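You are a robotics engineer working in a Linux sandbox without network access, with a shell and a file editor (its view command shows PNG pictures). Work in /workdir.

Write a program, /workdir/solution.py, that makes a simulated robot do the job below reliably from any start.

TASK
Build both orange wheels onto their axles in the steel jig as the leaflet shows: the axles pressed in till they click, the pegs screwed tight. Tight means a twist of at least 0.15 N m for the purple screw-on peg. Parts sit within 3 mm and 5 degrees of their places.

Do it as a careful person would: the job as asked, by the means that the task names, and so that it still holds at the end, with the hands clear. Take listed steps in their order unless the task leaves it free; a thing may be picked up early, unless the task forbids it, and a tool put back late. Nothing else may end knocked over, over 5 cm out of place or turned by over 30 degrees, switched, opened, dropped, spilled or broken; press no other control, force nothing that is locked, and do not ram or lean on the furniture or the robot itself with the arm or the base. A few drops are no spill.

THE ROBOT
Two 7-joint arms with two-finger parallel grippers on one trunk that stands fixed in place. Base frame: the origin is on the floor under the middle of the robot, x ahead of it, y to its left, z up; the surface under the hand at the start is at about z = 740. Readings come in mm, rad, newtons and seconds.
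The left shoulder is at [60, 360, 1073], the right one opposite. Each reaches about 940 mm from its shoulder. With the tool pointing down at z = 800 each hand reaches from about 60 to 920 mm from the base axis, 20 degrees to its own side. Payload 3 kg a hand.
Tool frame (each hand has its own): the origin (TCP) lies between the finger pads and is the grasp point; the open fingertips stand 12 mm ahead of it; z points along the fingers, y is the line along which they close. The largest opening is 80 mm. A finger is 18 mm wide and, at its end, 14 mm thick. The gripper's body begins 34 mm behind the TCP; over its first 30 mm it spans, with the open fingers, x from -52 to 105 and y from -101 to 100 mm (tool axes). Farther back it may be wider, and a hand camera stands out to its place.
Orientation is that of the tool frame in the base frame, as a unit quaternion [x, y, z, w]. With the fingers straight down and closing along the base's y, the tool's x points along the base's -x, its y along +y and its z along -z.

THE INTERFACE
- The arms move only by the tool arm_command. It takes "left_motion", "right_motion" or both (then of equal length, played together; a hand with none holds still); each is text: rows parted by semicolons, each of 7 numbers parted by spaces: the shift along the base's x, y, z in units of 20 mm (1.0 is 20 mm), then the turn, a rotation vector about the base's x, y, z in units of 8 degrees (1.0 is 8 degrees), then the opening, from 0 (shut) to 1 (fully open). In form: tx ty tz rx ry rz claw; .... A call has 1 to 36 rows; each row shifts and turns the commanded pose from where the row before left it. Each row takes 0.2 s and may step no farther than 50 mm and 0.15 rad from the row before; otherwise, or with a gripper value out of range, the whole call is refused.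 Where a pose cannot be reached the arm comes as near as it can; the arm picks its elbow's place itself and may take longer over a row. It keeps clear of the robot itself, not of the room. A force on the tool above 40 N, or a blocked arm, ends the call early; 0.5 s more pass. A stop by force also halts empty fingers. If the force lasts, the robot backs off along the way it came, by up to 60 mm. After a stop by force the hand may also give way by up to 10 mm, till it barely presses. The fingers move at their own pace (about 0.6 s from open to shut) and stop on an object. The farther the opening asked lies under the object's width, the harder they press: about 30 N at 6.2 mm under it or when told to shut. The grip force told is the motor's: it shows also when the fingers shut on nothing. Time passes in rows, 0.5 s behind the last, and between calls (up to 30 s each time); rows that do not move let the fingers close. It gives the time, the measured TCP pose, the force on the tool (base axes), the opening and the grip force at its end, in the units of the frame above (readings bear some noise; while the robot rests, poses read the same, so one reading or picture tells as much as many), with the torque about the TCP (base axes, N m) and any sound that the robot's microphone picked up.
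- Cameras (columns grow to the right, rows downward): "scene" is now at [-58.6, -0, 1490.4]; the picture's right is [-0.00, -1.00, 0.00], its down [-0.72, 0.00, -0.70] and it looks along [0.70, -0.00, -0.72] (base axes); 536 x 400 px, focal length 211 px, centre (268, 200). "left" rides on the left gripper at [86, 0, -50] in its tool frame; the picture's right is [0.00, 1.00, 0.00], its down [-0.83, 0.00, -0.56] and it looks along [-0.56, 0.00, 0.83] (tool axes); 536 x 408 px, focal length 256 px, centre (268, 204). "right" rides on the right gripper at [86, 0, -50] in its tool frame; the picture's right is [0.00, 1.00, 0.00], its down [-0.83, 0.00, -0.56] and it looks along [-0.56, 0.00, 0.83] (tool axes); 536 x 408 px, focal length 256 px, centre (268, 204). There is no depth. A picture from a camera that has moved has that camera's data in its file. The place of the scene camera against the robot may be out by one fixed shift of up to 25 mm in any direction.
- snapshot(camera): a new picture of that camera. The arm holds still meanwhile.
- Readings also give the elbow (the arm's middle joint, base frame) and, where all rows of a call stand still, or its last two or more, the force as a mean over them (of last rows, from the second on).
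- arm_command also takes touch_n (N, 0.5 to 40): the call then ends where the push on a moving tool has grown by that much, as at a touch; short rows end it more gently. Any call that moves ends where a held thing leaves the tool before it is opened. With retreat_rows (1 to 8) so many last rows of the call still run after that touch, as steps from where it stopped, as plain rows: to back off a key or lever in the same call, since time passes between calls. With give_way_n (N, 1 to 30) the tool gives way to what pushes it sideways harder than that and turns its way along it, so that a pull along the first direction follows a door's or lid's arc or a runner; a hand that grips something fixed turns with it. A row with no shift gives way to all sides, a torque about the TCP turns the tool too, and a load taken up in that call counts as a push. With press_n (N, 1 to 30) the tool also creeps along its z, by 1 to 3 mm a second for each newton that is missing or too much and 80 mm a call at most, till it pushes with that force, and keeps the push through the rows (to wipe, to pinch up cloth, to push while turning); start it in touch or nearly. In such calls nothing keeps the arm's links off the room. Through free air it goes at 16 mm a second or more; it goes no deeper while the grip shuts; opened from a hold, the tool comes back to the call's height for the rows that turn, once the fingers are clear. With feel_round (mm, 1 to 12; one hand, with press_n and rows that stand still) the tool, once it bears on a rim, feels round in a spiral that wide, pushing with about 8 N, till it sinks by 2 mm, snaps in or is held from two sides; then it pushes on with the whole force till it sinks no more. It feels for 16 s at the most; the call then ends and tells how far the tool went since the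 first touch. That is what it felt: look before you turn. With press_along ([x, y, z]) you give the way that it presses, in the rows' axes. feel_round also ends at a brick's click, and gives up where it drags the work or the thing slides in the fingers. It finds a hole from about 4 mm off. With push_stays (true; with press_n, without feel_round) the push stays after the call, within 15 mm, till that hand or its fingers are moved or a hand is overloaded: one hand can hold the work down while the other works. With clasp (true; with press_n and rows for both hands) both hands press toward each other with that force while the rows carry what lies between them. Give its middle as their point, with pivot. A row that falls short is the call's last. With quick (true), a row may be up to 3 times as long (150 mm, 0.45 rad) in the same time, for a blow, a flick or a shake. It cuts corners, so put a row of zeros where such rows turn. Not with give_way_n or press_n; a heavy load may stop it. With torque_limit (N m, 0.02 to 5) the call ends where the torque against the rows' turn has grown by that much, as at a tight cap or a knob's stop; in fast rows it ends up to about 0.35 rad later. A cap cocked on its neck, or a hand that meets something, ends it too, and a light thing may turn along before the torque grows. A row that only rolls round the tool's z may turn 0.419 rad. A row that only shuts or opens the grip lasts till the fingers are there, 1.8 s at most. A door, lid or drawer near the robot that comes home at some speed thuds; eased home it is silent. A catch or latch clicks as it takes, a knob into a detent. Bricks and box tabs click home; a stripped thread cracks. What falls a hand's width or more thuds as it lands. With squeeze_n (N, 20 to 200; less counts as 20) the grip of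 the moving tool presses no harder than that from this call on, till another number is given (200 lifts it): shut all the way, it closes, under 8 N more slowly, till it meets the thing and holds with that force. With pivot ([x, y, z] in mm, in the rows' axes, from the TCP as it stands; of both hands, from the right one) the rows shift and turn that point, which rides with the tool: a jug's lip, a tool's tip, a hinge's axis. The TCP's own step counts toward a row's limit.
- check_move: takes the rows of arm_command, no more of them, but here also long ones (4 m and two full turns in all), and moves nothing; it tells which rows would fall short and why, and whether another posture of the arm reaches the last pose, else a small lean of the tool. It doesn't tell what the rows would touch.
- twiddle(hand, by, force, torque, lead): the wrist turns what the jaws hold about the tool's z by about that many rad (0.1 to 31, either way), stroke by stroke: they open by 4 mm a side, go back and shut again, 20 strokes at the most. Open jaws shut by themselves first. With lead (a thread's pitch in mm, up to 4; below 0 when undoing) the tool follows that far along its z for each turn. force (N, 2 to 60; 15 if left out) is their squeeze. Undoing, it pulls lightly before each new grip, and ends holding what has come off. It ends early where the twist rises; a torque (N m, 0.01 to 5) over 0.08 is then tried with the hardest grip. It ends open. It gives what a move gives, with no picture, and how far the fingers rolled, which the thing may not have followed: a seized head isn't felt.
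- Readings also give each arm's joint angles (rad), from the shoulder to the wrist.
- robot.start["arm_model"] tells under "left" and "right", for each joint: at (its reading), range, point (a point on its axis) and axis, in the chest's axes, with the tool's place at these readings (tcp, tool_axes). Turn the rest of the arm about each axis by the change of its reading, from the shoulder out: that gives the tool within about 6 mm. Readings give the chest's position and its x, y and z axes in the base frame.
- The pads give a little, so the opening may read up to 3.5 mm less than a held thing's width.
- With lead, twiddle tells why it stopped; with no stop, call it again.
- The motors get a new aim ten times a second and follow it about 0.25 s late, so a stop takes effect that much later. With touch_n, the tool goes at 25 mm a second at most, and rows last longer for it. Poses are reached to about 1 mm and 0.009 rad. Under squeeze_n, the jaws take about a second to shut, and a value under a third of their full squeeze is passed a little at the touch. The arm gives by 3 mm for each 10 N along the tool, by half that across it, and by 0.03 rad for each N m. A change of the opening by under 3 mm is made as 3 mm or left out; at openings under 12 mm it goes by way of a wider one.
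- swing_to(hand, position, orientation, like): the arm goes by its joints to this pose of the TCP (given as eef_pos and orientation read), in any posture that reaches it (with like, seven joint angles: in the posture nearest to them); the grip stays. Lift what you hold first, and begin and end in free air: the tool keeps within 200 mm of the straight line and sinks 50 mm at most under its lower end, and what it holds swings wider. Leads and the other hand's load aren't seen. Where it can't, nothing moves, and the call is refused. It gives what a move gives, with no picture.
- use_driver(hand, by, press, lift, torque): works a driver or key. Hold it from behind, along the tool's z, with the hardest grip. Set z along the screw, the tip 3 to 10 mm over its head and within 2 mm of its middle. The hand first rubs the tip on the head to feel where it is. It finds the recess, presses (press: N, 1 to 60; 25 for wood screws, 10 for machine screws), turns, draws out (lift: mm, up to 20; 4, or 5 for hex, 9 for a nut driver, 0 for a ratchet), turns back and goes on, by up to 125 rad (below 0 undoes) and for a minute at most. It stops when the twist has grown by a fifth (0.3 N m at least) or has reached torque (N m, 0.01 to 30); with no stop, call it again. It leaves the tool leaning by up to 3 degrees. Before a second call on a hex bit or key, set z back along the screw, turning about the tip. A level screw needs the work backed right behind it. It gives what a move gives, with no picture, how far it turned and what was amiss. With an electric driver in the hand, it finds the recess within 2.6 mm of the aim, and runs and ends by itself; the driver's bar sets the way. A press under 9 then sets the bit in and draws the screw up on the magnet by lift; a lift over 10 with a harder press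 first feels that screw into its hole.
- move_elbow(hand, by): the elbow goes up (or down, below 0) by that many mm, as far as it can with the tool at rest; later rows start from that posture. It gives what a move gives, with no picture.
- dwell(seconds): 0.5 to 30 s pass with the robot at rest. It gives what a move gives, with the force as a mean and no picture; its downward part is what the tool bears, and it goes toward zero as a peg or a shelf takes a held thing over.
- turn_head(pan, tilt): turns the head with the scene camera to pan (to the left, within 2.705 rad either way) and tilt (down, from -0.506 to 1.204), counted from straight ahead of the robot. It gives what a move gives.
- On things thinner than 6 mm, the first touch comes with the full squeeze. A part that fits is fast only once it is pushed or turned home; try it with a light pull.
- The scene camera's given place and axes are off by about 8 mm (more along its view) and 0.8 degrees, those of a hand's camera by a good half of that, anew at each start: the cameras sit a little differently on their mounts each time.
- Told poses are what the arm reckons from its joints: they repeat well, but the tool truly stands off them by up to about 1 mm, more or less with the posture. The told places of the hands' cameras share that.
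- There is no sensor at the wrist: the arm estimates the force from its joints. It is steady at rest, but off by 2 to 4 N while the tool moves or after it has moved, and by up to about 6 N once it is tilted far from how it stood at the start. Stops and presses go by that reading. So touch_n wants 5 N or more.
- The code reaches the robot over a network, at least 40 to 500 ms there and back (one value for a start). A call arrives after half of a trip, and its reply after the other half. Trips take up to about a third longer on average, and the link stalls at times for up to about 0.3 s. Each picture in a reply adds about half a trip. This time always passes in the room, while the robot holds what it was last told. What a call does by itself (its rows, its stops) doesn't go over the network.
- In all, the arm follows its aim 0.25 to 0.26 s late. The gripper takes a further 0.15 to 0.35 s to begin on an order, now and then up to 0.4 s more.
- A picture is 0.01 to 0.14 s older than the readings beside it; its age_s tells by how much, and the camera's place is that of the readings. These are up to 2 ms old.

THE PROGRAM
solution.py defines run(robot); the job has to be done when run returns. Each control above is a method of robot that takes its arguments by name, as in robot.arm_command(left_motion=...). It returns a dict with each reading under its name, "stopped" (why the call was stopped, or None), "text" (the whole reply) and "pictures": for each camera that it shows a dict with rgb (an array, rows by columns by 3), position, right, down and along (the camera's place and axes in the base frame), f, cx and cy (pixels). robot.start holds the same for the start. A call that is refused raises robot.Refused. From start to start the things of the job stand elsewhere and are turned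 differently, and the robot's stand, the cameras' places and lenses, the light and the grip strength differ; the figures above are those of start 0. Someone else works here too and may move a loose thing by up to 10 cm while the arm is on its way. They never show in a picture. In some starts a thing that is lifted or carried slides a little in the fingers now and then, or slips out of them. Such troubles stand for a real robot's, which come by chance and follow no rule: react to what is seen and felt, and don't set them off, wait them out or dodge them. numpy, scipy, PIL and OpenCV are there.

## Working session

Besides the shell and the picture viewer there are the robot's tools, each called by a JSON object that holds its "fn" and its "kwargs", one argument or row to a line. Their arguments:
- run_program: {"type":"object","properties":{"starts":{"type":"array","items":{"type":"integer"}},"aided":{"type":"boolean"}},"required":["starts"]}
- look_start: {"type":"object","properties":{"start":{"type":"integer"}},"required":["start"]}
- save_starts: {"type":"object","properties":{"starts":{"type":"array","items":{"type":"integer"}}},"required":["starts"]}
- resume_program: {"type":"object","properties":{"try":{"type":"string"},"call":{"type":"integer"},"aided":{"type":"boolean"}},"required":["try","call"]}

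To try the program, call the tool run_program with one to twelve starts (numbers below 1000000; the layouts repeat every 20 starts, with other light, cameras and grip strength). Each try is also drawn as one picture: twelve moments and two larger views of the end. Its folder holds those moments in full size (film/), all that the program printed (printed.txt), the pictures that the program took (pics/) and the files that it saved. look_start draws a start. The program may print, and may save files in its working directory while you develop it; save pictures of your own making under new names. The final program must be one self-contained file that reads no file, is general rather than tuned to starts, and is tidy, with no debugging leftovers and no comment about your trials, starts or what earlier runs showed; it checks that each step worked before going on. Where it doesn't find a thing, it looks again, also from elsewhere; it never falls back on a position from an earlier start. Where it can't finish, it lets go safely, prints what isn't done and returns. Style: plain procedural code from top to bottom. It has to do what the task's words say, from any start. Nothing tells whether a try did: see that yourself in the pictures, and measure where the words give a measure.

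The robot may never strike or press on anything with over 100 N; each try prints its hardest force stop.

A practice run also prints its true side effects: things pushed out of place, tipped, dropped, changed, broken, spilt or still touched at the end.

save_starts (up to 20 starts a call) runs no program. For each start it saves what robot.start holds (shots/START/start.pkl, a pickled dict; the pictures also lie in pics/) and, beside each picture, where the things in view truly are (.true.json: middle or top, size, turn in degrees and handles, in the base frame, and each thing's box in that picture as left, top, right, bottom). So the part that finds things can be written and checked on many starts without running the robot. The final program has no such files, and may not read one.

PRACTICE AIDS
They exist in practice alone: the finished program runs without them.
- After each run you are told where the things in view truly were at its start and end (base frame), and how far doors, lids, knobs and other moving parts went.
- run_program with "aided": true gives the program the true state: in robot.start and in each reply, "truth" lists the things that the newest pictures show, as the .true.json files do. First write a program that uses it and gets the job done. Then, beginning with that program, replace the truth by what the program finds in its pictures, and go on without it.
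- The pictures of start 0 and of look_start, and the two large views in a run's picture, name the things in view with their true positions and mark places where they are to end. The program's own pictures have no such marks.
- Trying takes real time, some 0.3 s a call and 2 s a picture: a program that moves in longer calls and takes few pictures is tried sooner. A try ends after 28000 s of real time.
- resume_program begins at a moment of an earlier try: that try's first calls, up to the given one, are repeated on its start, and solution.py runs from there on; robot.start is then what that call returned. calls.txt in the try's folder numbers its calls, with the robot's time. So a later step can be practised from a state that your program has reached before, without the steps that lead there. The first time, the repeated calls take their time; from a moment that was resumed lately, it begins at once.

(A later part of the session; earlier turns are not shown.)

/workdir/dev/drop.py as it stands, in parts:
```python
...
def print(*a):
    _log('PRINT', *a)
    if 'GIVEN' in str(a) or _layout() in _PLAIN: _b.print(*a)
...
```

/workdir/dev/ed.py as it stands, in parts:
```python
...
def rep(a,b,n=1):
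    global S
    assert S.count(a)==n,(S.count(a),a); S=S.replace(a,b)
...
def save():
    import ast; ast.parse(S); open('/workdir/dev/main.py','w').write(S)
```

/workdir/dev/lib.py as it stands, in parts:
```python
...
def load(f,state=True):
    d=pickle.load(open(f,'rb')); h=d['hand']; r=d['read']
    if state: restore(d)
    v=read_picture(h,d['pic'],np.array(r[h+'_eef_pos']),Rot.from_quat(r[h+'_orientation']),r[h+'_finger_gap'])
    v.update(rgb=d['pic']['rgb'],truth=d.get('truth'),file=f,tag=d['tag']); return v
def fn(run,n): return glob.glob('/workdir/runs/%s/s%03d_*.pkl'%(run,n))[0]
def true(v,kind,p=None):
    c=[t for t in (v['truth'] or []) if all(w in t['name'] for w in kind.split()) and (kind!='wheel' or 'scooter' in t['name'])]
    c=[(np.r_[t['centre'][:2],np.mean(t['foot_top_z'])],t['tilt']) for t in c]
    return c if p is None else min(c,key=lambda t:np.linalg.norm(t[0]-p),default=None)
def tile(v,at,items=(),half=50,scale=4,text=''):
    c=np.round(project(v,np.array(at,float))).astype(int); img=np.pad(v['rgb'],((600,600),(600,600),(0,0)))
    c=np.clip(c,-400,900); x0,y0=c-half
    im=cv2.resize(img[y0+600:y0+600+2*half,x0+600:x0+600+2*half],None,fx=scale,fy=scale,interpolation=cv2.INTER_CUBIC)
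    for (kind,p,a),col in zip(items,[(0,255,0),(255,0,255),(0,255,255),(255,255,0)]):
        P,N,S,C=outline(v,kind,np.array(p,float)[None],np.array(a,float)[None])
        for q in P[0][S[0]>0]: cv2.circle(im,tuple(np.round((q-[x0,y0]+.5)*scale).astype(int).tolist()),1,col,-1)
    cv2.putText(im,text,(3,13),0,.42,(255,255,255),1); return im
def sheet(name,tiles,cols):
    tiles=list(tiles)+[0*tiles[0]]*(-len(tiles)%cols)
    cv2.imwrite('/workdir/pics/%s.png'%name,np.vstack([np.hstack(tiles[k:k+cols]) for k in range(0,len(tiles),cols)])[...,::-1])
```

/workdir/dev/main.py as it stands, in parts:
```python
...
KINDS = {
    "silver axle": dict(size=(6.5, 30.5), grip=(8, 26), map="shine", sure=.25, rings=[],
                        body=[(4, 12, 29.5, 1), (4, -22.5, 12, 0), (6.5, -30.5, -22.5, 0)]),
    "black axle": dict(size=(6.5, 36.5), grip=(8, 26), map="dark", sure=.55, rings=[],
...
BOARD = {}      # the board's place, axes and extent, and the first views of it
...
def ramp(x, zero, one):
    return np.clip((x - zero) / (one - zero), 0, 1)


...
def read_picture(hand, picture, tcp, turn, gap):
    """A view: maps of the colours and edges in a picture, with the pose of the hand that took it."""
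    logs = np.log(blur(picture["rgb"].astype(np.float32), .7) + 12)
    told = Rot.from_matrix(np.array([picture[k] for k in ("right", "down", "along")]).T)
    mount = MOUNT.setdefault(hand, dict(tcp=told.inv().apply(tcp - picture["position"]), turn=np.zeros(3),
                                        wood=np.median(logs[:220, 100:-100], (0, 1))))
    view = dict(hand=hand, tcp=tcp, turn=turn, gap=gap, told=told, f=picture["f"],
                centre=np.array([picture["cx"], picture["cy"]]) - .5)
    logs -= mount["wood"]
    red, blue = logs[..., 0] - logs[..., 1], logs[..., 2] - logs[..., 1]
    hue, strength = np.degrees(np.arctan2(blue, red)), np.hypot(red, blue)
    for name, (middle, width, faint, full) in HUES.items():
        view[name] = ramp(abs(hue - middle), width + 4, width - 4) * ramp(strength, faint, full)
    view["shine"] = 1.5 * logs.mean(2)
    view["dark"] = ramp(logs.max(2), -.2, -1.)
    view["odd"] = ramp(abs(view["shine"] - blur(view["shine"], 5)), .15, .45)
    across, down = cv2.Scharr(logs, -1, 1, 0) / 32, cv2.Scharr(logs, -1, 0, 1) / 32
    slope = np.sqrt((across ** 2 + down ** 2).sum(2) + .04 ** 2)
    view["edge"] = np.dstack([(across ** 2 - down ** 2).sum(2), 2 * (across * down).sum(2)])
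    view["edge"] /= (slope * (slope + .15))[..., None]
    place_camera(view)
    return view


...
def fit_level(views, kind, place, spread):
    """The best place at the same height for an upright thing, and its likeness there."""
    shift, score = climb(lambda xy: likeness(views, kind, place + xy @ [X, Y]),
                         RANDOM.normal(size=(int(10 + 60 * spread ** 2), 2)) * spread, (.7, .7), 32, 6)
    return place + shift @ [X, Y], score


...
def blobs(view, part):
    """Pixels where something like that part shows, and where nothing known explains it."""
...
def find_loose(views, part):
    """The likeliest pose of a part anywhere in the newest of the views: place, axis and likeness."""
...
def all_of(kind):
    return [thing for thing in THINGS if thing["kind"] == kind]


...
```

```bash
cd /workdir && sed -n 800,1170p dev/main.py
```

```text
        tried = sum(max(0, 40 - (turn * other.inv()).magnitude() / DEG) for other in part["hindered"])
        return awkwardness(hand, place, turn, opening(kind), points) + later + tried + grip[2] / 2

    yaws = outward(hand, part["place"]) + np.arange(0, 360, 15) * DEG
    return min(itertools.product(yaws, leans, (0, 6, 12) if "axle" in kind else (0,)), key=cost)


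def locate(views, part):
    """Corrects a part's pose from near views. Tells whether it is about where it was thought to be."""
    kind, axis = part["kind"], Z
    if part["loose"]:
        spread = RANDOM.normal(size=(2, 1200, 3)) * np.linspace(0, 1, 1200)[:, None]
        place, axis, score = fit_pose(views, kind, part["place"] + 5 * spread[0], part["axis"] + .15 * spread[1])
    else:
        kind = "holder" if "axle" in kind else kind
        place, score = fit_level(views, kind, at_height(part["place"], BOARD["place"][2] + WAITING[kind]), 2.5)
        place = at_height(place, part["place"][2])
    turned = np.cross(axis, part["axis"]) if is_two_sided(kind) else axis - part["axis"]
    near = np.linalg.norm(place - part["place"]) + 20 * np.linalg.norm(turned) < 8
    if score < KINDS[kind]["sure"]:
        (place, axis, score), near = find_loose(views, part), False
        part.update(loose=True, lost=score < 1.15 * KINDS[part["kind"]]["sure"])
    if part["lost"]:
        part["missed"].append(part["place"])
        raise Trouble("it is not where it was")
    part.update(place=place, axis=axis)
    return near


def pick_up(hand, part, stack):
    kind = part["kind"]
    width, gap = KINDS[kind]["grip"][0], opening(kind)
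    make_room(hand)
    for _ in range(5):
        grip, views = plan_grip(hand, part, stack), []
        place, turn = grip_pose(part, *grip)
        part["hindered"].append(turn)
        if part["loose"]:
            twist = unfold(hand, place, turn)[6] - outward(hand, place) + SIDE[hand] * 45 * DEG
            travel(hand, place + Z * 90, turn * Rot.from_rotvec(Z * np.sign(twist) * 60 * DEG), 70)
            views.append(look(hand))
        travel(hand, place + Z * 55, turn, max(gap, 45))
        views.append(look(hand))
        part["hindered"].pop()
        if not locate(views, part):
            continue
        place, turn = grip_pose(part, *grip)
        clear = part["place"][2] + under(kind, -part["axis"][2]) + FINGERTIP + 8
        move(hand, [(at_height(place, max(clear, place[2] + 8)), turn, gap)], 25, 2)
        if not part["loose"] or is_still_there(look(hand), part):
            break
    else:
        raise Trouble("it does not keep still")

    if move(hand, [(place, turn, gap)], 5, touch_n=6):
        if reading(hand, "eef_pos")[2] > place[2] + (2 if kind == "wheel" else 3.5):
            part["hindered"].append(turn)
            raise Trouble("something is in the way of the hand")
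        shift(hand, Z * 1.5)
    set_jaws(hand, 0)
    if not -4.5 < reading(hand, "finger_gap") - width < 3:
        part["lost"] = True
        part["missed"] += [part["place"]] * int(reading(hand, "finger_gap") < 3)
        set_jaws(hand, gap)
        raise Trouble("the fingers did not close on it")
    tcp, turn = pose_of(hand)
    ARMS[hand]["load"] = dict(part=part, place=turn.inv().apply(part["place"] - tcp) * (1, 0, 1),
                              axis=unit(turn.inv().apply(part["axis"]) * (1, 0, 1)))
    part.update(missed=[], hindered=[])


def is_still_there(view, part):
    near = part["place"] + np.array(list(itertools.product(np.linspace(-1.2, 1.2, 5), repeat=2))) @ [X, Y]
    scores = likeness([view], part["kind"], np.vstack([near, part["place"] + RANDOM.normal(size=(400, 2)) @ [X, Y] * 4]), part["axis"])
    return scores[:len(near)].max() > max(.8 * KINDS[part["kind"]]["sure"], scores.max() - .1)


def check_load(view, knocked):
    """Sees whether the held part has slid between the pads and, if it is large or was knocked, tipped."""
    load = ARMS[view["hand"]]["load"]
    kind, turn = load["part"]["kind"], view["turn"]
    view = dict(view, free=np.pad(np.ones_like(view["free"][3:-3, 3:-3]), 3))
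    down = unit(turn.inv().apply(-Z) * (1, 0, 1))
    ways = np.ones(3) if knocked or kind in ("wheel", "peg") else X

    def moved(changes):
        return (load["place"] + changes[:, :2] @ [down, np.cross(Y, down)],
                Rot.from_rotvec(changes[:, 2:] * Y).apply(load["axis"]))

    def score(changes):
        places, axes = moved(changes * ways)
        doubt = np.log1p((changes / (1.5, .3, .03)) ** 2) @ (.015, .05, .025) * KINDS[kind]["sure"]
        return likeness([view], kind, view["tcp"] + turn.apply(places), turn.apply(axes)) - doubt

    seeds = RANDOM.normal(size=(2500, 3)) * (6 + KINDS[kind]["grip"][1] / 2, 1, .1) * np.linspace(0, 1.5, 2500)[:, None]
    seeds[:, 0] = abs(seeds[:, 0])
    change, _ = climb(score, seeds * ways, (.7, .4, .03))
    change *= ways * (abs(change) > (.9, 1.2, 2 * DEG if kind == "wheel" else 4 * DEG))
    (load["place"],), (load["axis"],) = moved(change[None])


def let_go(hand, gap):
    """Opens the fingers; the part is taken to stay where it is."""
    load, (tcp, turn) = ARMS[hand]["load"], pose_of(hand)
    load["part"].update(place=tcp + turn.apply(load["place"]), axis=turn.apply(load["axis"]), loose=True)
    ARMS[hand]["load"] = None
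    set_jaws(hand, gap)


def set_down(hand):
    """Sets the held part on the table: upright if the hand can turn that far, or else lying."""
    load = ARMS[hand]["load"]
    part, kind = load["part"], load["part"]["kind"]
    points, gap = obstacles(part), min(80, opening(kind) + (0 if kind == "wheel" else 12))
    options = []
    for floor, sign in itertools.product(bare_places(hand), (1, -1)[:1 + is_two_sided(kind)]):
        slant = np.arctan2(sign * load["axis"][0], -sign * load["axis"][2])
        tilts = np.r_[np.linspace(0, slant, 25), slant - np.sign(slant) * np.pi / 2].clip(-1.3, 1.3)
        for yaw, tilt in itertools.product((-120, -90, -60, 60, 90, 120), tilts):
            turn = pointing(outward(hand, floor) + yaw * DEG, -tilt)
            place = floor + Z * under(kind, np.cos(slant - tilt)) - turn.apply(load["place"])
            place[2] = max(place[2], floor[2] - turn.apply(corners(0)[:8])[:, 2].min())
            askew = abs(slant - tilt) / DEG
            options.append((min(askew, 25 + abs(askew - 90)) + awkwardness(hand, place, turn, gap, points), place, turn))
    if not options:
        raise Trouble("there is no room to set it down")
    _, place, turn = min(options, key=lambda option: option[0])
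    travel(hand, place + Z * 25, turn, rest=1)
    shift(hand, -Z * 26, step=3, touch_n=5)
    let_go(hand, gap)
    shift(hand, -turn.apply(Z) * 45, step=15)
    upright = abs(part["axis"][2]) > .7
    part["axis"] = Z if upright else unit(part["axis"] * (1, 1, 0))
    part["place"] = at_height(part["place"], BOARD["place"][2] - BOARD_THICK + under(kind, part["axis"][2]))


# ---------------------------------------------------------------------------------------------
# Building
# ---------------------------------------------------------------------------------------------
def plan_stack(colour, spacer):
    """What goes onto the axle of that colour, in the leaflet's order, with the height of each part's foot."""
    socket, axle = all_of(f"{colour} socket")[0], f"{colour} axle"
    mouth = socket["place"] + Z * KINDS[socket["kind"]]["size"][1]
    steps, level = [(axle, mouth[2] - SOCKET_DEPTH)], mouth[2] - SOCKET_DEPTH + HEAD_THICK
    for kind in (spacer, "bearing", "core tube", "bearing", spacer, "peg"):
        steps.append((kind, level))
        level += 2 * KINDS[kind]["size"][1]
    steps.insert(4, ("wheel", steps[2][1]))
    socket["stack"] = dict(name=axle, place=mouth, steps=steps, mark=socket, hand=hand_for(mouth), done=0,
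                           tip=steps[0][1] + 2 * KINDS[axle]["size"][1])
    return socket["stack"]


def hand_for(place):
    return "left" if (place - BOARD["place"]) @ BOARD["axes"][1] > 0 else "right"


def sight_stack(view, stack):
    """Corrects where an axle stands, by the uppermost thing round it that shows well."""
    kind, height = stack["mark"]["kind"], stack["mark"]["place"][2]
    place, score = fit_level([view], kind, at_height(stack["place"], height), 1.5)
    if score > KINDS[kind]["sure"] and apart(place, stack["place"]) < 4:
        stack["place"] = at_height(.3 * stack["place"] + .7 * place, stack["place"][2])


def holding_at(hand, stack, foot, yaw=0):
    """The pose that holds the load upright on the line of an axle, its foot at that height."""
    load, turn = ARMS[hand]["load"], ARMS[hand]["turn"]
    turn = Rot.from_rotvec(Z * yaw) * swing(turn.apply(load["axis"]), Z) * turn
    return at_height(stack["place"], foot + KINDS[load["part"]["kind"]]["size"][1]) - turn.apply(load["place"]), turn


def foot_of_load(hand):
    load, (tcp, turn) = ARMS[hand]["load"], pose_of(hand)
    return tcp + turn.apply(load["place"] - load["axis"] * KINDS[load["part"]["kind"]]["size"][1])


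def put_on(hand, stack, seat):
    """Slips the held part over the axle, or presses a held axle into its socket, and lets go."""
    part = ARMS[hand]["load"]["part"]
    kind, clicks = part["kind"], NOW["clicks"]
    mouth = stack["place"][2] if "axle" in kind else stack["tip"]
    points = obstacles(part, stack)
    yaw = min(np.arange(-180, 180, 15) * DEG, key=lambda yaw: abs(yaw) / DEG / 10 + awkwardness(
        hand, *holding_at(hand, stack, depths(hand, stack, seat)[0], yaw), opening(kind), points))
    for attempt in range(4):
        above = 12 if is_two_sided(kind) else 25
        travel(hand, *holding_at(hand, stack, mouth + above, 0 if attempt else yaw))
        view = look(hand)
        if kind != "silver axle":       # it mirrors what is round it, and is placed by touch alone
            check_load(view, attempt > 0)
        if kind not in ("wheel", "peg"):
            sight_stack(view, stack)
        near = mouth + (20 if "axle" in kind else 4)
        move(hand, [(*holding_at(hand, stack, near), 0)], 20)
        aside = np.clip(stack["place"] - foot_of_load(hand), -2, 2) * (.6, .6, 0)
        goal, enough = depths(hand, stack, seat)
        place, turn = holding_at(hand, stack, near)
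        move(hand, [(place + aside - Z * down, turn, 0) for down in (2, near - goal)], 4, touch_n=9)
        for _ in range(2):
            if foot_of_load(hand)[2] > enough and NOW["clicks"] == clicks:
                press(hand, 10, feel_round=3 + attempt)
        if "axle" in kind:
            for force in (17, 22, 27):
                if NOW["clicks"] == clicks:
                    press(hand, force)
        if NOW["clicks"] > clicks if "axle" in kind else foot_of_load(hand)[2] < enough:
            let_go(hand, opening(kind))
            return
        shift(hand, Z * (mouth + above - foot_of_load(hand)[2]), step=10)
    raise Trouble("it does not go on")


def depths(hand, stack, seat):
    """How low the held part's foot is to be brought, and how low it must come to be safely on."""
    kind = ARMS[hand]["load"]["part"]["kind"]
    if "axle" in kind:
        return seat - 1, seat + 3
    if kind == "wheel":
        return seat - 1, seat + 3
    if kind == "peg":
        return stack["tip"] - THREAD_LEAD_IN - 2, stack["tip"] - THREAD_LEAD_IN + 1.2
    top = max(foot + 2 * KINDS[below]["size"][1] for below, foot in stack["steps"][1:stack["done"]] + [(kind, 0)])
    tcp_over_foot = holding_at(hand, stack, 0)[0][2]
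    goal = max(max(seat, top) + max(0, 16 - tcp_over_foot), stack["tip"] - PALM - tcp_over_foot)
    return goal, max(goal + 2, stack["tip"] - 2 * KINDS[kind]["size"][1] - 6)


def height_on_axle(hand, stack, kind, seat):
    """Looks from above at how far over its seat a part is on an axle. Gives None if it is not there."""
    arm, half = ARMS[hand], KINDS[kind]["size"][1]
    place = at_height(arm["place"], stack["tip"] + (80 if kind == "peg" else 40))
    move(hand, [(place - Z * 10, arm["turn"], arm["gap"]), (place, arm["turn"], max(arm["gap"], 45))], 30, 3)
    view = look(hand)

    def score(poses):
        doubt = np.log1p((poses[:, [0, 1, 3, 4]] / (.6, .6, .03, .03)) ** 2).sum(1) * .04
        return likeness([view], kind, at_height(stack["place"], seat + half) + poses[:, :3], unit(Z + poses[:, 3:] @ [X, Y])) - doubt

    seeds = RANDOM.normal(size=(1500, 5)) * (.6, .6, 0, .1, .1) * RANDOM.uniform(0, 1.5, (1500, 1))
    seeds[:, 2] = RANDOM.uniform(-2, stack["tip"] - seat + 1, len(seeds))
    pose, best = climb(score, seeds, (.4, .4, .7, .02, .02))
    return pose[2] if best > .7 * KINDS[kind]["sure"] else None


def push_down(hand, stack, kind, seat):
    """Pushes a ring that hangs on an axle down with the fingertips, one on either side of the axle."""
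    top = max(seat + 2 * KINDS[kind]["size"][1] + FINGERTIP - 1, stack["tip"] - PALM)
    travel(hand, at_height(stack["place"], stack["tip"] + 32), ARMS[hand]["turn"], 22 if kind == "wheel" else 10)
    shift(hand, Z * (top - ARMS[hand]["place"][2]), step=4, touch_n=12)


def is_seated(hand, part, stack, seat, felt):
    """Checks that a part has come down onto its seat; felt tells that it was let go safely on the axle."""
    kind = part["kind"]
    if "axle" in kind:
        return felt
    for limit in (2.5, 3.5, 6):
        over = height_on_axle(hand, stack, kind, seat)
        if over is None:
            return felt
        if kind == "peg" or over < limit:
            return True
        push_down(hand, stack, kind, seat)
    part.update(place=at_height(stack["place"], seat + over + KINDS[kind]["size"][1]), axis=Z, loose=True, lost=False)
    return False


def build_in(stack, kind, seat):
    """Gets one part onto its axle, looking for it and standing it up again as often as need be."""
    left = BOARD["axes"][1] * SIDE[stack["hand"]]
    part = max((thing for thing in all_of(kind) if not thing["stack"]), key=lambda thing: thing["place"] @ left)
    hand = stack["hand"]
    for _ in range(14):
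        if part["lost"]:
            seek(part)
        try:
            if ARMS[hand]["load"]:
                set_down(hand)
                continue
            hand = hand_for(part["place"] + 40 * left)
            pick_up(hand, part, stack)
            if not is_upright(part):
                continue
            put_on(hand, stack, seat)
            felt = True
        except Trouble as trouble:
            print(f"The {kind} for the {stack['name']}: {trouble}.")
            if not part["lost"] or apart(part["place"], stack["place"]) > 25:
                continue
            felt = False
        if is_seated(hand, part, stack, seat, felt):
            part.update(place=at_height(stack["place"], seat + KINDS[kind]["size"][1]), axis=Z, stack=stack, lost=False)
            if kind != "core tube" and "axle" not in kind:
                stack["mark"] = part
            return part
    raise Trouble(f"the {kind} does not get onto the {stack['name']}")


def screw_tight(stack, peg, seat):
    """Turns the peg down its thread till the twist has risen and the peg is seen to sit on the spacer."""
    hand, half = stack["hand"], KINDS["peg"]["size"][1]
    over = stack["tip"] - THREAD_LEAD_IN - seat
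    make_room(hand)
    for limit in (2.2, 2.6, 3, 3):
        peg["place"] = at_height(stack["place"], seat + over + half)
        travel(hand, peg["place"] + Z * (half + 40), pointing(outward(hand, peg["place"])), opening("peg"))
        sight_stack(look(hand), stack)
        turn = ARMS[hand]["turn"]
        top = at_height(stack["place"], seat + over + 2 * half)
        move(hand, [(top + Z * 20, turn, opening("peg"))], 20)
        move(hand, [(top - Z * 10, turn, opening("peg"))], 5, touch_n=6)
        for _ in range(3):
            stopped = note(NOW["robot"].twiddle(hand=hand, by=20, force=20, torque=TWIST, lead=THREAD_PITCH))
            if stopped:
                break
        forget_aim(hand)
        set_jaws(hand, opening("peg"))
        over = height_on_axle(hand, stack, "peg", seat)
        if over is None:
            break
        if "rose to the torque" in stopped and over < limit:
            peg["place"] = at_height(stack["place"], seat + half)
            return
    raise Trouble(f"the peg on the {stack['name']} does not get tight")


def clear_hands():
    """Sets down what is still held, and takes both hands away from the work."""
    for hand in SIDE:
        with contextlib.suppress(Trouble, NOW["robot"].Refused):
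            if ARMS[hand]["load"]:
                set_down(hand)
        with contextlib.suppress(Trouble, NOW["robot"].Refused):
            if BOARD:
                park(hand)


def run(robot):
    for known in (NOW, ARMS, MOUNT, BOARD, THINGS):
        known.clear()
    NOW.update(robot=robot, readings=robot.start, clicks=0)
    for hand in SIDE:
        ARMS[hand] = dict(gap=min(80., float(reading(hand, "finger_gap"))), load=None, parked=False, short=0)
        forget_aim(hand)
    stacks = []
    try:
        find_board()
        take_stock()
        stacks = [plan_stack("silver", "gold spacer"), plan_stack("black", "red spacer")]
        for step, stack in itertools.product(range(len(stacks[0]["steps"])), stacks):
            kind, seat = stack["steps"][step]
            part = build_in(stack, kind, seat)
            if kind == "peg":
                screw_tight(stack, part, seat)
            stack["done"] += 1
        print("Both wheels are built, the axles have clicked in and the pegs are tight.")
    except (Trouble, robot.Refused) as trouble:
        print(f"Stopped: {trouble}.")
        for stack in stacks:
            print(f"Not done on the {stack['name']}:", ", ".join(kind for kind, _ in stack["steps"][stack["done"]:]) or "nothing")
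    clear_hands()
```

```bash
cd /workdir/dev && for f in mk.sh tail.py drop.py ed.py lib.py seg.sh stats.py ev.py; do echo "=== $f"; cat $f; done
```

```text
=== mk.sh
#!/bin/bash
# mk.sh [extra tail files]  -> /workdir/solution.py
cd /workdir/dev; cat main.py tail.py "$@" > ../solution.py; python -c "import ast;ast.parse(open('../solution.py').read())"
=== tail.py


# ---- development only ----
import pickle as _pk, time as _time, traceback as _tb, builtins as _b, sys as _sys
np.set_printoptions(precision=1, suppress=True, linewidth=220)
_D = dict(n=0, calls=0, t=_time.time())
def _log(*a):
    with open('log.txt', 'a') as f: _b.print(*a, file=f)
def print(*a):
    _log('PRINT', *a); _b.print(*a)
def _short(x):
    if isinstance(x, dict):
        return ('<%s %s %s>' % (x['kind'], x['place'], (x['axis'] * 100).round().astype(int)) if 'kind' in x else '<%s %s>' % (x['name'][:6], x['place'][:2]) if 'steps' in x else 'v%s' % x.get('n'))
    if isinstance(x, (list, tuple)): return '(' + ' '.join(_short(y) for y in x) + ')'
    if isinstance(x, (float, np.floating)): return '%.2f' % x
    return str(x)
def _wrap(name, extra=None):
    f = globals()[name]
    def g(*a, **k):
        t = _time.process_time(); before = _short(a)
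        if name in ('build_in', 'seek', 'set_down', 'screw_tight', 'push_down'): _log('==', name, before)
        r = f(*a, **k)
        _log('  #', name, before, '->', _short(r), extra(*a) if extra else '', '%.1fs' % (_time.process_time() - t))
        return r
    globals()[name] = g
def _true(v, kind, p):
    c = [t for t in (_D.get('truth') or []) if all(w in t['name'] for w in kind.split()) and (kind != 'wheel' or 'scooter' in t['name'])]
    if not c: return ''
    t = min(c, key=lambda t: np.linalg.norm(t['centre'] - p)); return 'TRUE %s tilt %s' % (np.r_[t['centre'][:2], np.mean(t['foot_top_z'])], t['tilt'])
def _load(v, k=0):
    l = ARMS[v['hand']]['load']; p = v['tcp'] + v['turn'].apply(l['place'])
    return '%s %.1f deg at %s %s' % (l['place'], np.arctan2(l['axis'][0], -l['axis'][2]) / DEG, p, _true(v, l['part']['kind'], p))
for _n, _e in dict(build_in=None, seek=lambda p: _short(p) + _true(0, p['kind'], p['place']), set_down=None, screw_tight=None, push_down=None, calibrate=None, find_loose=None, plan_grip=None,
                   locate=lambda v, p: _short(p) + ' %.2f ' % likeness(v, p['kind'], p['place'], p['axis'])[0] + _true(v, p['kind'], p['place']), is_still_there=None, check_load=_load,
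                   pick_up=lambda h, p, s: '%s %.1f deg' % (ARMS[h]['load']['place'], np.arctan2(ARMS[h]['load']['axis'][0], -ARMS[h]['load']['axis'][2]) / DEG),
                   sight_stack=lambda v, s: _short(s) + ' %.2f' % likeness([v], s['mark']['kind'], at_height(s['place'], s['mark']['place'][2]))[0], height_on_axle=None,
                   take_stock=lambda: '%s %s' % (BOARD['place'], [(t['kind'][:8], t['place'].round(1).tolist()) for t in THINGS if t['kind'] not in ('pin', 'plate')])).items():
    _wrap(_n, _e)
_look = look
def look(hand):
    v = _look(hand); v['n'] = _D['n']; return v
class _Robot:
    def __init__(s, robot): s.r = robot; s.start = {k: v for k, v in robot.start.items() if k != 'truth'}; s.Refused = robot.Refused
    def snapshot(s, camera):
        r = s.r.snapshot(camera=camera); _D['n'] += 1; _D['calls'] += 1; _D['truth'] = r.get('truth')
        tag = _sys._getframe(3).f_code.co_name.replace('_', '')
        state = dict(ARMS=ARMS, MOUNT=MOUNT, THINGS=THINGS, BOARD={k: v for k, v in BOARD.items() if k != 'views'})
        _pk.dump(dict(pic=r['pictures'][camera], hand=camera, tag=tag, read={k: v for k, v in NOW['readings'].items() if k != 'pictures'}, truth=r.get('truth'), state=state), open('s%03d_%s.pkl' % (_D['n'], tag), 'wb'))
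        return r
    def __getattr__(s, name):
        def call(**k):
            r = getattr(s.r, name)(**k); _D['calls'] += 1
            h = k.get('hand') or ('left' if 'left_motion' in k else 'right'); p = np.array(r[h + '_eef_pos'])
            l = ARMS[h]['load']; R = Rot.from_quat(r[h + '_orientation'])
            _log(_D['calls'], h[0], {a: b for a, b in k.items() if 'motion' not in a and 'along' not in a and a != 'hand'} or '', p, 'e', p - ARMS[h]['place'], 'F', r[h + '_wrist_force'], 'g', r[h + '_finger_gap'],
                 'foot %s' % (p + R.apply(l['place'] - l['axis'] * KINDS[l['part']['kind']]['size'][1])) if l else '', 'el %d' % r[h + '_elbow'][1], 't', r['time_s'], '%.0f' % (_time.time() - _D['t']),
                 (r['stopped'] or '').split('): ')[-1][:60], *['%s=%s' % (a, r[a]) for a in ('heard', 'fingers rolled', 'strokes') if a in r])
            _pk.dump((_D['calls'], {a: r[a] for a in r if 'joint' in a or 'elbow' in a or 'eef' in a}), open('joints.pkl', 'ab'))
            return r
        return call
_run = run
def run(robot):
    _D['key'] = robot.start['left_eef_pos']; _D['noise'] = int(robot.start['pictures']['scene']['rgb'].sum()); _pk.dump(robot.start['arm_model'], open('model.pkl', 'wb'))
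    try: _run(_Robot(robot))
    except Exception: _log(_tb.format_exc()); raise
=== drop.py


# ---- forced drops ----
_LAY = [615.6,607.0,505.3,521.9,597.7,563.5,479.2,560.0,499.0,569.4,633.2,627.8,524.8,499.3,663.1,436.7,553.9,564.6,582.3,621.9]
def _layout(): return int(np.argmin(abs(np.array(_LAY) - _D['key'][0])))
_PLAIN = (19, 6, 17)
_CHANCE = {'silver axle': .5, 'black axle': .4, 'wheel': .6, 'core tube': .6, 'bearing': .35, 'peg': .3}
_put_on, _screw, _build, _clear = put_on, screw_tight, build_in, clear_hands
def put_on(hand, stack, seat):
    part = ARMS[hand]['load']['part']; rng = _D.setdefault('rng', np.random.default_rng(_D['noise']))
    if _layout() not in _PLAIN and not part.get('tested'):
        part['tested'] = True
        if rng.random() < _CHANCE.get(part['kind'], .25):
            arm = ARMS[hand]; goal, turn = holding_at(hand, stack, stack['tip'] + 12 - 30 * ('axle' in part['kind']))
            top = at_height(arm['place'], goal[2]); share = rng.choice([0, 0, .15, .3, .55]); gap = KINDS[part['kind']]['grip'][0] + 4
            at = top + share * (goal - top) - Z * (share == 0) * rng.uniform(0, 50) * ('axle' not in part['kind'])
            print('FORCED', part['kind'], share)
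            move(hand, [(at_height(top, at[2]), arm['turn'], 0), (at, arm['turn'], 0)], 35)
            part.update(place=at, lost=True); arm['load'] = None
            move(hand, [(at + Z * 10 + (goal - top) * .15 * (share > 0), arm['turn'], gap)], 8)
            raise Trouble('dropped')
    return _put_on(hand, stack, seat)
def screw_tight(stack, peg, seat):
    if _layout() in _PLAIN[:2]: _screw(stack, peg, seat)
def build_in(stack, kind, seat):
    if stack.get('dead'): return
    try: return _build(stack, kind, seat)
    except Trouble as t:
        print('GIVEN UP', t); stack['dead'] = True; _clear()
def print(*a):
    _log('PRINT', *a)
    if 'GIVEN' in str(a) or _layout() in _PLAIN: _b.print(*a)
def clear_hands():
    if _layout() == _PLAIN[0]:
        for peg in all_of('peg'):
            hand = peg['stack']['hand']; make_room(hand); way = 1 if hand == 'right' else -1
            turn = pointing(outward(hand, peg['place'])); travel(hand, peg['place'] + Z * 60, turn, 47)
            move(hand, [(peg['place'] + Z * 13, turn, 47)], 5, touch_n=6); set_jaws(hand, 0)
            for k in range(22):
                note(NOW['robot'].dwell(seconds=.5)); _log('TORQUE', hand, '%.1f' % (unfold(hand, *pose_of(hand))[6] / DEG), NOW['readings'][hand + '_ft_torque'])
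                move(hand, [(ARMS[hand]['place'], Rot.from_rotvec(Z * way * (1.5 if k < 8 else 5) * DEG) * ARMS[hand]['turn'], 0)])
            set_jaws(hand, 47); shift(hand, Z * 60)
    _clear()
=== ed.py
S=open('/workdir/dev/main.py').read()
def rep(a,b,n=1):
    global S
    assert S.count(a)==n,(S.count(a),a); S=S.replace(a,b)
def fun(name,new):
    global S
    i=S.index('\ndef %s('%name)+1; j=S.find('\n\n\n',i); j=len(S) if j<0 else j+1
    S=S[:i]+(new.strip('\n')+'\n'+S[j:] if new else S[j+2:])
def save():
    import ast; ast.parse(S); open('/workdir/dev/main.py','w').write(S)
=== lib.py
import sys,os; sys.path.insert(0,'/workdir/dev')
import main,pickle,glob,time,copy
from main import *
cv2.setNumThreads(1)
np.set_printoptions(precision=1,suppress=True,linewidth=220)
def restore(d):
    st=copy.deepcopy(d['state'])
    for k in('ARMS','MOUNT','BOARD'):
        getattr(main,k).clear(); getattr(main,k).update(st[k])
    THINGS[:]=st['THINGS']
def load(f,state=True):
    d=pickle.load(open(f,'rb')); h=d['hand']; r=d['read']
    if state: restore(d)
    v=read_picture(h,d['pic'],np.array(r[h+'_eef_pos']),Rot.from_quat(r[h+'_orientation']),r[h+'_finger_gap'])
    v.update(rgb=d['pic']['rgb'],truth=d.get('truth'),file=f,tag=d['tag']); return v
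def fn(run,n): return glob.glob('/workdir/runs/%s/s%03d_*.pkl'%(run,n))[0]
def true(v,kind,p=None):
    c=[t for t in (v['truth'] or []) if all(w in t['name'] for w in kind.split()) and (kind!='wheel' or 'scooter' in t['name'])]
    c=[(np.r_[t['centre'][:2],np.mean(t['foot_top_z'])],t['tilt']) for t in c]
    return c if p is None else min(c,key=lambda t:np.linalg.norm(t[0]-p),default=None)
def tile(v,at,items=(),half=50,scale=4,text=''):
    c=np.round(project(v,np.array(at,float))).astype(int); img=np.pad(v['rgb'],((600,600),(600,600),(0,0)))
    c=np.clip(c,-400,900); x0,y0=c-half
    im=cv2.resize(img[y0+600:y0+600+2*half,x0+600:x0+600+2*half],None,fx=scale,fy=scale,interpolation=cv2.INTER_CUBIC)
    for (kind,p,a),col in zip(items,[(0,255,0),(255,0,255),(0,255,255),(255,255,0)]):
        P,N,S,C=outline(v,kind,np.array(p,float)[None],np.array(a,float)[None])
        for q in P[0][S[0]>0]: cv2.circle(im,tuple(np.round((q-[x0,y0]+.5)*scale).astype(int).tolist()),1,col,-1)
    cv2.putText(im,text,(3,13),0,.42,(255,255,255),1); return im
def sheet(name,tiles,cols):
    tiles=list(tiles)+[0*tiles[0]]*(-len(tiles)%cols)
    cv2.imwrite('/workdir/pics/%s.png'%name,np.vstack([np.hstack(tiles[k:k+cols]) for k in range(0,len(tiles),cols)])[...,::-1])
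=== seg.sh
#!/bin/bash
# seg.sh run k [k2] : the k-th build_in section(s) of a log
awk -v a=$2 -v b=${3:-$2} '/^== build_in/{n++} n>=a&&n<=b' /workdir/runs/$1/log.txt | sed "s/  */ /g; s/\[ /[/g; s/-> None//; s/ [0-9.]*s$//; s/ el [-0-9]* / /; s/ t [0-9.]* [0-9]* / /; s/ \[0 0 100\]//g; s/the force on the tool changed.*; the c/TOUCH/; s/'//g" | grep -v "# build_in" | cut -c1-${W:-190}
=== stats.py
import re,sys,glob,numpy as np,collections
np.set_printoptions(precision=1,suppress=True,linewidth=200)
H=collections.defaultdict(list); L=collections.defaultdict(list); FR=collections.Counter(); N=collections.Counter(); PD=collections.Counter()
vec=lambda s:np.array(s.split(),float)
for f in sorted(sum([glob.glob('/workdir/runs/%s*/log.txt'%a) for a in sys.argv[1:]],[])):
    run=f.split('/')[-2]; k=0; Fm=0
    for l in open(f):
        m=re.match(r'== build_in \(<(\w+) .*> (.*) [\d.]+\)',l)
        if m: k+=1; cur='%02d %s'%(k,m[2]); N[cur]+=1; first=1
        m=re.search(r'height_on_axle.* -> (\S+)',l)
        if m: H[cur+('' if first else ' again')].append(np.nan if m[1]=='None' else float(m[1])); first=0
        if 'feel_round' in l: FR[cur]+=1
        if l.startswith('== push_down'): PD[cur]+=1
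        m=re.search(r'# locate .*-> (\S+) <([a-z ]+) \[([^]]*)\].*> ([-\d.]+) TRUE \[([^]]*)\]',l)
        if m: L[m[2]].append(np.r_[vec(m[3])-vec(m[5]),float(m[4])*10])
        m=re.search(r' F \[([^]]*)\]',l)
        if m and 'press_n' not in l:
            F=np.linalg.norm(vec(m[1].replace(',','')))
            if F>16: print(run,cur,'FORCE',l[:140].strip())
        m=re.search(r'heard=(.*)',l)
        if m and not('axle' in cur and m[1].strip()=='snap'): print(run,cur,'HEARD',m[1][:40])
        if 'blocked' in l or 'Traceback' in l: print(run,cur,'BLOCKED/TB')
for k in sorted(H):
    a=np.array(H[k]); b=a[~np.isnan(a)]; print(k.ljust(22),'n',len(a),'none',np.isnan(a).sum(),np.percentile(b,[0,50,100]) if len(b) else '','feel',FR[k],'push',PD[k])
for k,v in L.items(): v=np.array(v); print(k.ljust(12),len(v),'mean',v.mean(0),'sd',v.std(0),'max',abs(v).max(0)[:3],'min score %.1f'%v[:,3].min())
=== ev.py
import re,sys,glob
for f in sorted(sum([glob.glob('/workdir/runs/%s*/log.txt'%a) for a in sys.argv[1:]],[])):
    run=f.split('/')[-2]; secs=open(f).read().split('\n== build_in ')[1:]
    for k,s in enumerate(secs,1):
        P=[p.split(': ')[-1] for p in re.findall(r'PRINT (.*)',s) if 'Both' not in p and 'dropped' not in p]
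        if not P: continue
        ab={'it slipped':'SLIP','it is not where':'notthere','the fingers':'nogrip','something':'inway','the arm':'noreach','it does not keep':'restless','it does not go':'notgoon','GIVEN':'GIVENUP'}
        P=[next((v for a,v in ab.items() if p.startswith(a)),p.replace('FORCED ','F:').split(' ')[-1] if 'FORCED' in p else p) for p in P]
        o=[]
        for p in P:
            if o and o[-1][0]==p: o[-1][1]+=1
            else: o.append([p,1])
        kind=re.match(r'.*> (.*) [\d.]+\)',s)[1]; V=[int(v) for v in re.findall(r'\bv(\d+)',s)] or [0]
        T=re.findall(r'TRUE \[([^]]*)\] tilt (\d+)',s.split('PRINT',1)[1]); T=[' '.join(a.replace('. ',' ').split())+'/'+b for a,b in T]
        print(run[-2:],k,kind,'v%d-%d'%(min(V),max(V)),' '.join(p+('x%d'%n if n>1 else '') for p,n in o),'| at',T[:1],'setdown',s.count('== set_down'))
```

```bash
cd /workdir/dev && python ev.py 012 && cp main.py main_012.py
```

```text
46 2 black axle v15-32 0.0 SLIP | at ['701 246 788.5/0'] setdown 2
46 4 red spacer v36-41 0.15 | at ['590 -138 759.5/0'] setdown 0
46 6 bearing v46-53 0.0 | at ['521 -179 763.5/0'] setdown 0
46 7 core tube v55-60 0.0 | at ['520 421 765./4'] setdown 0
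46 8 core tube v62-67 0.0 | at ['520 -249 765./5'] setdown 0
46 9 wheel v69-74 0.55 | at ['612 255 772./10'] setdown 0
46 11 bearing v79-84 0.15 | at ['529 258 755.5/0'] setdown 0
46 14 red spacer v92-97 0.0 | at ['596 350 767.5/0'] setdown 0
46 16 peg v104-117 0.0 | at ['340 19 763./0'] setdown 2
47 1 silver axle v13-131 0.3 restless inway restless inwayx7 restlessx2 inway GIVENUP | at ['754 -46 782.5/0'] setdown 0
47 2 black axle v132-137 0.0 | at ['801 197 788.5/0'] setdown 0
47 4 bearing v141-149 0.55 inway | at ['648 -109 760.5/32'] setdown 0
47 5 core tube v151-156 0.0 | at ['622 -299 765./3'] setdown 0
47 6 wheel v158-163 0.0 | at ['796 -244 774./0'] setdown 0
50 1 silver axle v13-16 0.0 noreachx13 GIVENUP | at ['701 -224 782.5/0'] setdown 0
50 2 black axle v30-35 0.0 | at ['701 97 788.5/0'] setdown 0
50 6 wheel v45-50 0.15 | at ['672 -305 772.5/10'] setdown 0
50 8 red spacer v56-63 0.0 | at ['595 201 767.5/0'] setdown 0
50 9 peg v65-72 0.0 | at ['572 -420 775./0'] setdown 0
51 9 wheel v35-40 0.55 | at ['623 93 772.5/11'] setdown 0
51 13 gold spacer v51-58 0.0 | at ['596 -259 764.5/0'] setdown 0
51 15 peg v63-113 0.55 inwayx6 nogrip GIVENUP | at ['580 100 768.5/90'] setdown 0
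54 1 silver axle v13-18 0.15 noreachx13 GIVENUP | at ['777 -184 782.5/0'] setdown 0
54 6 wheel v36-41 0.0 | at ['796 -344 774./0'] setdown 0
54 7 bearing v43-89 0.3 inwayx5 nogrip notthere GIVENUP | at ['639 -212 759./23'] setdown 0
57 2 black axle v15-21 0.0 | at ['801 96 788.5/0'] setdown 0
57 4 red spacer v26-48 SLIP GIVENUP | at ['706 -318 760./90'] setdown 7
57 5 bearing v49-54 0.15 | at ['631 159 755.5/0'] setdown 0
57 6 core tube v56-61 0.3 | at ['635 185 757./0'] setdown 0
57 7 wheel v63-68 SLIP | at ['795 216 774./0'] setdown 0
57 8 bearing v70-110 0.55 inwayx13 GIVENUP | at ['639 78 760./154'] setdown 0
58 2 black axle v15-20 0.0 | at ['701 96 788.5/0'] setdown 0
58 4 red spacer v24-31 0.0 | at ['596 -329 767.5/0'] setdown 0
58 5 bearing v33-38 0.0 | at ['521 201 763.5/0'] setdown 0
58 8 core tube v46-51 0.0 | at ['522 -399 765./2'] setdown 0
58 9 wheel v53-58 0.0 | at ['697 216 774./0'] setdown 0
59 1 silver axle v13-208 0.0 restlessx13 GIVENUP | at ['701 -224 782.5/0'] setdown 0
59 6 wheel v220-225 0.0 | at ['696 -344 774./0'] setdown 0
59 9 peg v233-240 0.0 | at ['580 -441 775./0'] setdown 0
```

```bash
cd /workdir/dev && python ev.py 010 011 009 008 2>/dev/null | head -50; ls /workdir/runs | tr '\n' ' '
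```

```text
45 3 gold spacer v17-211 it is not to be seenx2 notthere it is not to be seenx5 it is not to be seen. gold spacer, bearing, core tube, wheel, bearing, gold spacer, peg red spacer, bearing, core tube, wheel, bearing, red spacer, peg | at ['716 156 787.5/0'] setdown 0
33 14 red spacer v52-59 SLIP | at ['646 301 767.5/0'] setdown 0
33 16 peg v75-84 SLIP | at ['647 -300 775./0'] setdown 0
35 4 red spacer v20-27 SLIP | at ['595 -179 767.5/0'] setdown 0
37 15 peg v55-73 noreach inway SLIP | at ['615 363 756.5/90'] setdown 2
42 3 gold spacer v17-28 SLIP | at ['628 184 760.5/45'] setdown 1
43 14 red spacer v50-60 SLIP | at ['639 288 759.5/90'] setdown 1
59 15 peg v55-69 inwayx2 | at ['628 355 756.5/90'] setdown 1
002_start1 003_start0 004_start0 005_start0 006_start0 007_start1 007_start10 007_start5 008_start22 008_start23 008_start24 008_start26 008_start27 008_start28 008_start29 008_start31 008_start32 008_start33 008_start35 008_start37 009_start0 010_start40 010_start45 010_start49 010_start52 011_start23 011_start32 011_start33 011_start35 011_start37 011_start41 011_start42 011_start43 011_start44 011_start45 011_start46 011_start59 012_start46 012_start47 012_start48 012_start50 012_start51 012_start54 012_start56 012_start57 012_start58 012_start59 012_start60 012_start61 
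```

```bash
cd /workdir/dev && export OMP_NUM_THREADS=1 OPENBLAS_NUM_THREADS=1 && cat > t8.py <<'E'
from lib import *
tiles=[]
for run,ns in (('012_start47',(14,15,16,17,18,19)),('012_start54',(14,15,16,17,18)),('012_start50',(14,15,16)),('012_start59',(14,15)),('008_start37',(15,16))):
    for n in ns:
        try: v=load(fn(run,n),state=not run.startswith('008'))
        except Exception as e: print(run,n,e); continue
        t=true(v,'silver axle')
        if not t: print(run,n,'no truth',v['tag']); continue
        p,tilt=t[0]; print(run,n,v['tag'],p,tilt,np.linalg.norm(v['eye']-p).round())
        tiles.append(tile(v,p,[],half=60,scale=2,text='%s %d'%(run[-2:],n)))
sheet('sil1',tiles,6)
E
python t8.py
```

```text
012_start47 14 lookfrom [754.  -46.  782.5] 0 210.0
012_start47 15 pickup [754.  -46.  782.5] 0 261.0
012_start47 16 pickup [754.  -46.  782.5] 0 184.0
012_start47 17 no truth pickup
012_start47 18 no truth pickup
012_start47 19 no truth pickup
012_start54 14 lookfrom [ 777.  -184.   782.5] 0 221.0
012_start54 15 pickup [ 777.  -184.   782.5] 0 145.0
012_start54 16 pickup [ 777.  -184.   782.5] 0 103.0
012_start54 17 pickup [ 777.  -184.   782.5] 0 119.0
012_start54 18 pickup [ 777.  -184.   782.5] 0 142.0
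012_start50 14 lookfrom [ 701.  -224.   782.5] 0 258.0
012_start50 15 pickup [ 701.  -224.   782.5] 0 167.0
012_start50 16 pickup [ 701.  -224.   782.5] 0 165.0
012_start59 14 lookfrom [ 701.  -224.   782.5] 0 276.0
012_start59 15 no truth pickup
008_start37 15 silver_over [ 760.  -153.   782.5] 0 171.0
008_start37 16 silver_lost [ 760.  -153.   782.5] 0 267.0
```

View /workdir/pics/sil1.png

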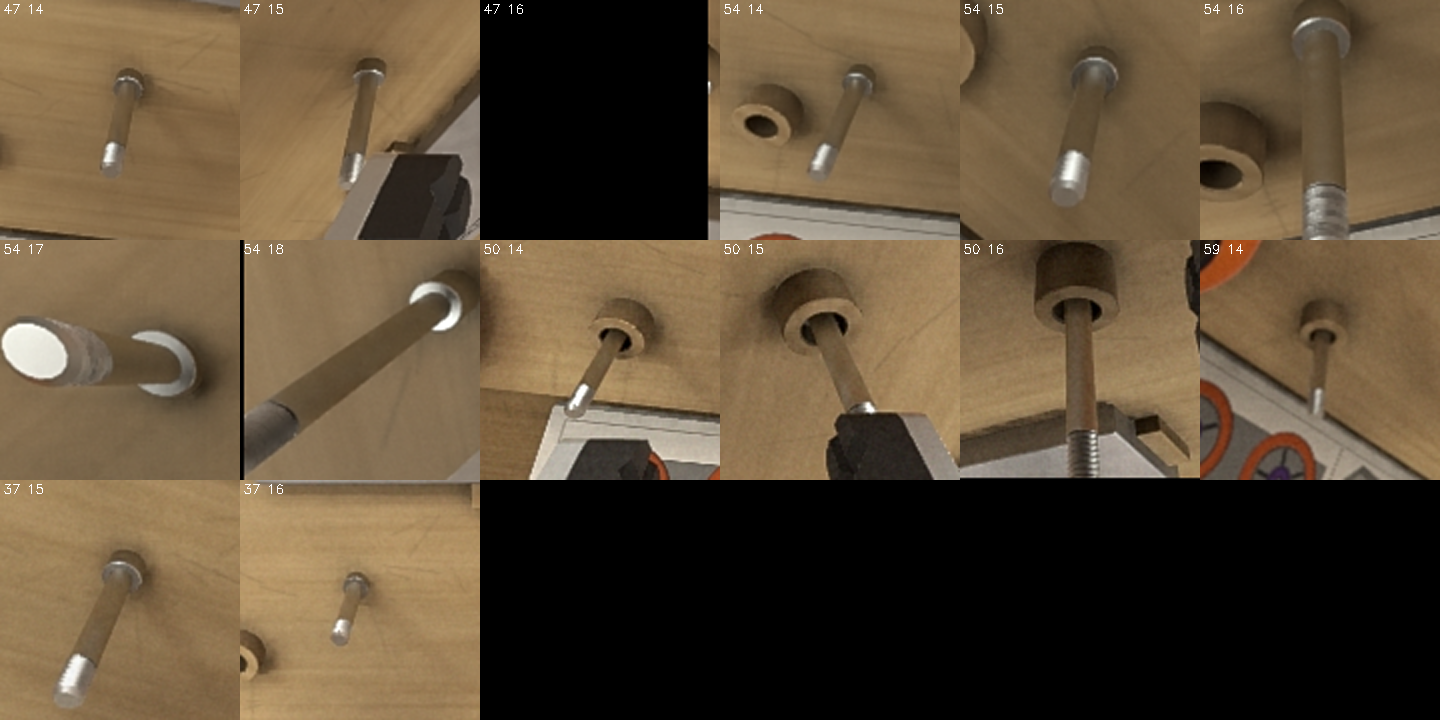

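```bash
cd /workdir/dev && export OMP_NUM_THREADS=1 OPENBLAS_NUM_THREADS=1 && python - <<'E'
from ed import *
rep('''    "silver axle": dict(size=(6.5, 30.5), grip=(8, 26), map="shine", sure=.25, rings=[],
                        body=[(4, 12, 29.5, 1), (4, -22.5, 12, 0), (6.5, -30.5, -22.5, 0)]),''',
'''    "silver axle": dict(size=(6.5, 30.5), grip=(8, 26), map="grey", sure=.5, rings=[],
                        body=[(3.9, 13, 30, 1), (3.85, -22.5, 13, 0), (6.4, -30.5, -22.5, 0)]),''')
rep('''    view["dark"] = ramp(logs.max(2), -.2, -1.)
''','''    view["dark"] = ramp(logs.max(2), -.2, -1.)
    view["grey"] = ramp(blue - red, .1, .6) * (1 - np.maximum.reduce([view["blue"], view["purple"], view["dark"]]))
''')
save()
E
cat > t8.py <<'E'
from lib import *
tiles=[]
for run,ns in (('012_start47',(14,15)),('012_start54',(14,15,16,17,18)),('012_start50',(14,15,16)),('012_start59',(14,))):
    for n in ns:
        v=load(fn(run,n))
        BOARD['views']=[load(fn(run,k),False) for k in range(3,13)]
        p,tilt=true(v,'silver axle')[0]
        q,s=fit_level([v],'silver axle',p,1)
        part=all_of('silver axle')[0]; part['missed']=[]
        t=time.time(); f=find_loose([v],part)
        print(run,n,'true %.2f'%s,q-p,'found',f[0]-p,f[1],'%.2f'%f[2],len(blobs(v,part)),'%.1fs'%(time.time()-t))
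        tiles.append(tile(v,p,[('silver axle',q,Z)],half=60,scale=2,text='%s %d'%(run[-2:],n)))
        w=dict(v,rgb=np.dstack([(v['grey']*255).astype(np.uint8)]*3)); tiles.append(tile(w,p,[],half=60,scale=2))
sheet('sil1',tiles,6)
E
python t8.py
```

```text
012_start47 14 true 0.51 [-0.9  0.1  0. ] found [ 13.8  -1.3 -12.4] [ 1.  -0.1 -0.1] 0.55 4 1.3s
012_start47 15 true 0.48 [ 0.1 -1.3  0. ] found [  40.9 -211.    -0.2] [-0.1  0.2  1. ] 0.55 4 1.3s
012_start54 14 true 0.49 [-1.5  0.9  0. ] found [ 30.9 -10.5 -24.7] [ 0.9 -0.3  0. ] 0.54 4 1.3s
012_start54 15 true 0.44 [-0.6  0.2  0. ] found [16.6 13.7 -2.5] [-0.4 -0.3  0.8] 0.44 4 1.3s
012_start54 16 true 0.34 [-0.7  0.7  0. ] found [111.9  10.3 -37.6] [-0.  1. -0.] 0.39 3 1.0s
012_start54 17 true 0.53 [0.5 0.8 0. ] found [-8.7 -9.  -1.1] [0.3 0.3 0.9] 0.74 4 1.3s
012_start54 18 true 0.55 [0.7 0.5 0. ] found [119.   39.3  -1.3] [-0.2 -0.4  0.9] 0.43 4 1.3s
012_start50 14 true 0.30 [0.2 0.7 0. ] found [-124.3  290.5  -24.8] [ 1.  0. -0.] 0.31 4 1.3s
012_start50 15 true 0.24 [-0.3  1.   0. ] found [  -7.8 -111.2  -12.2] [0.6 0.8 0. ] 0.62 4 1.4s
012_start50 16 true 0.24 [-0.8  0.7  0. ] found [140.3 -49.1 -13. ] [-1.  0. -0.] 0.49 4 1.3s
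012_start59 14 true 0.22 [ 0.9 -0.3  0. ] found [-165.2   22.2   59.4] [0. 0. 1.] 0.33 4 1.4s
```

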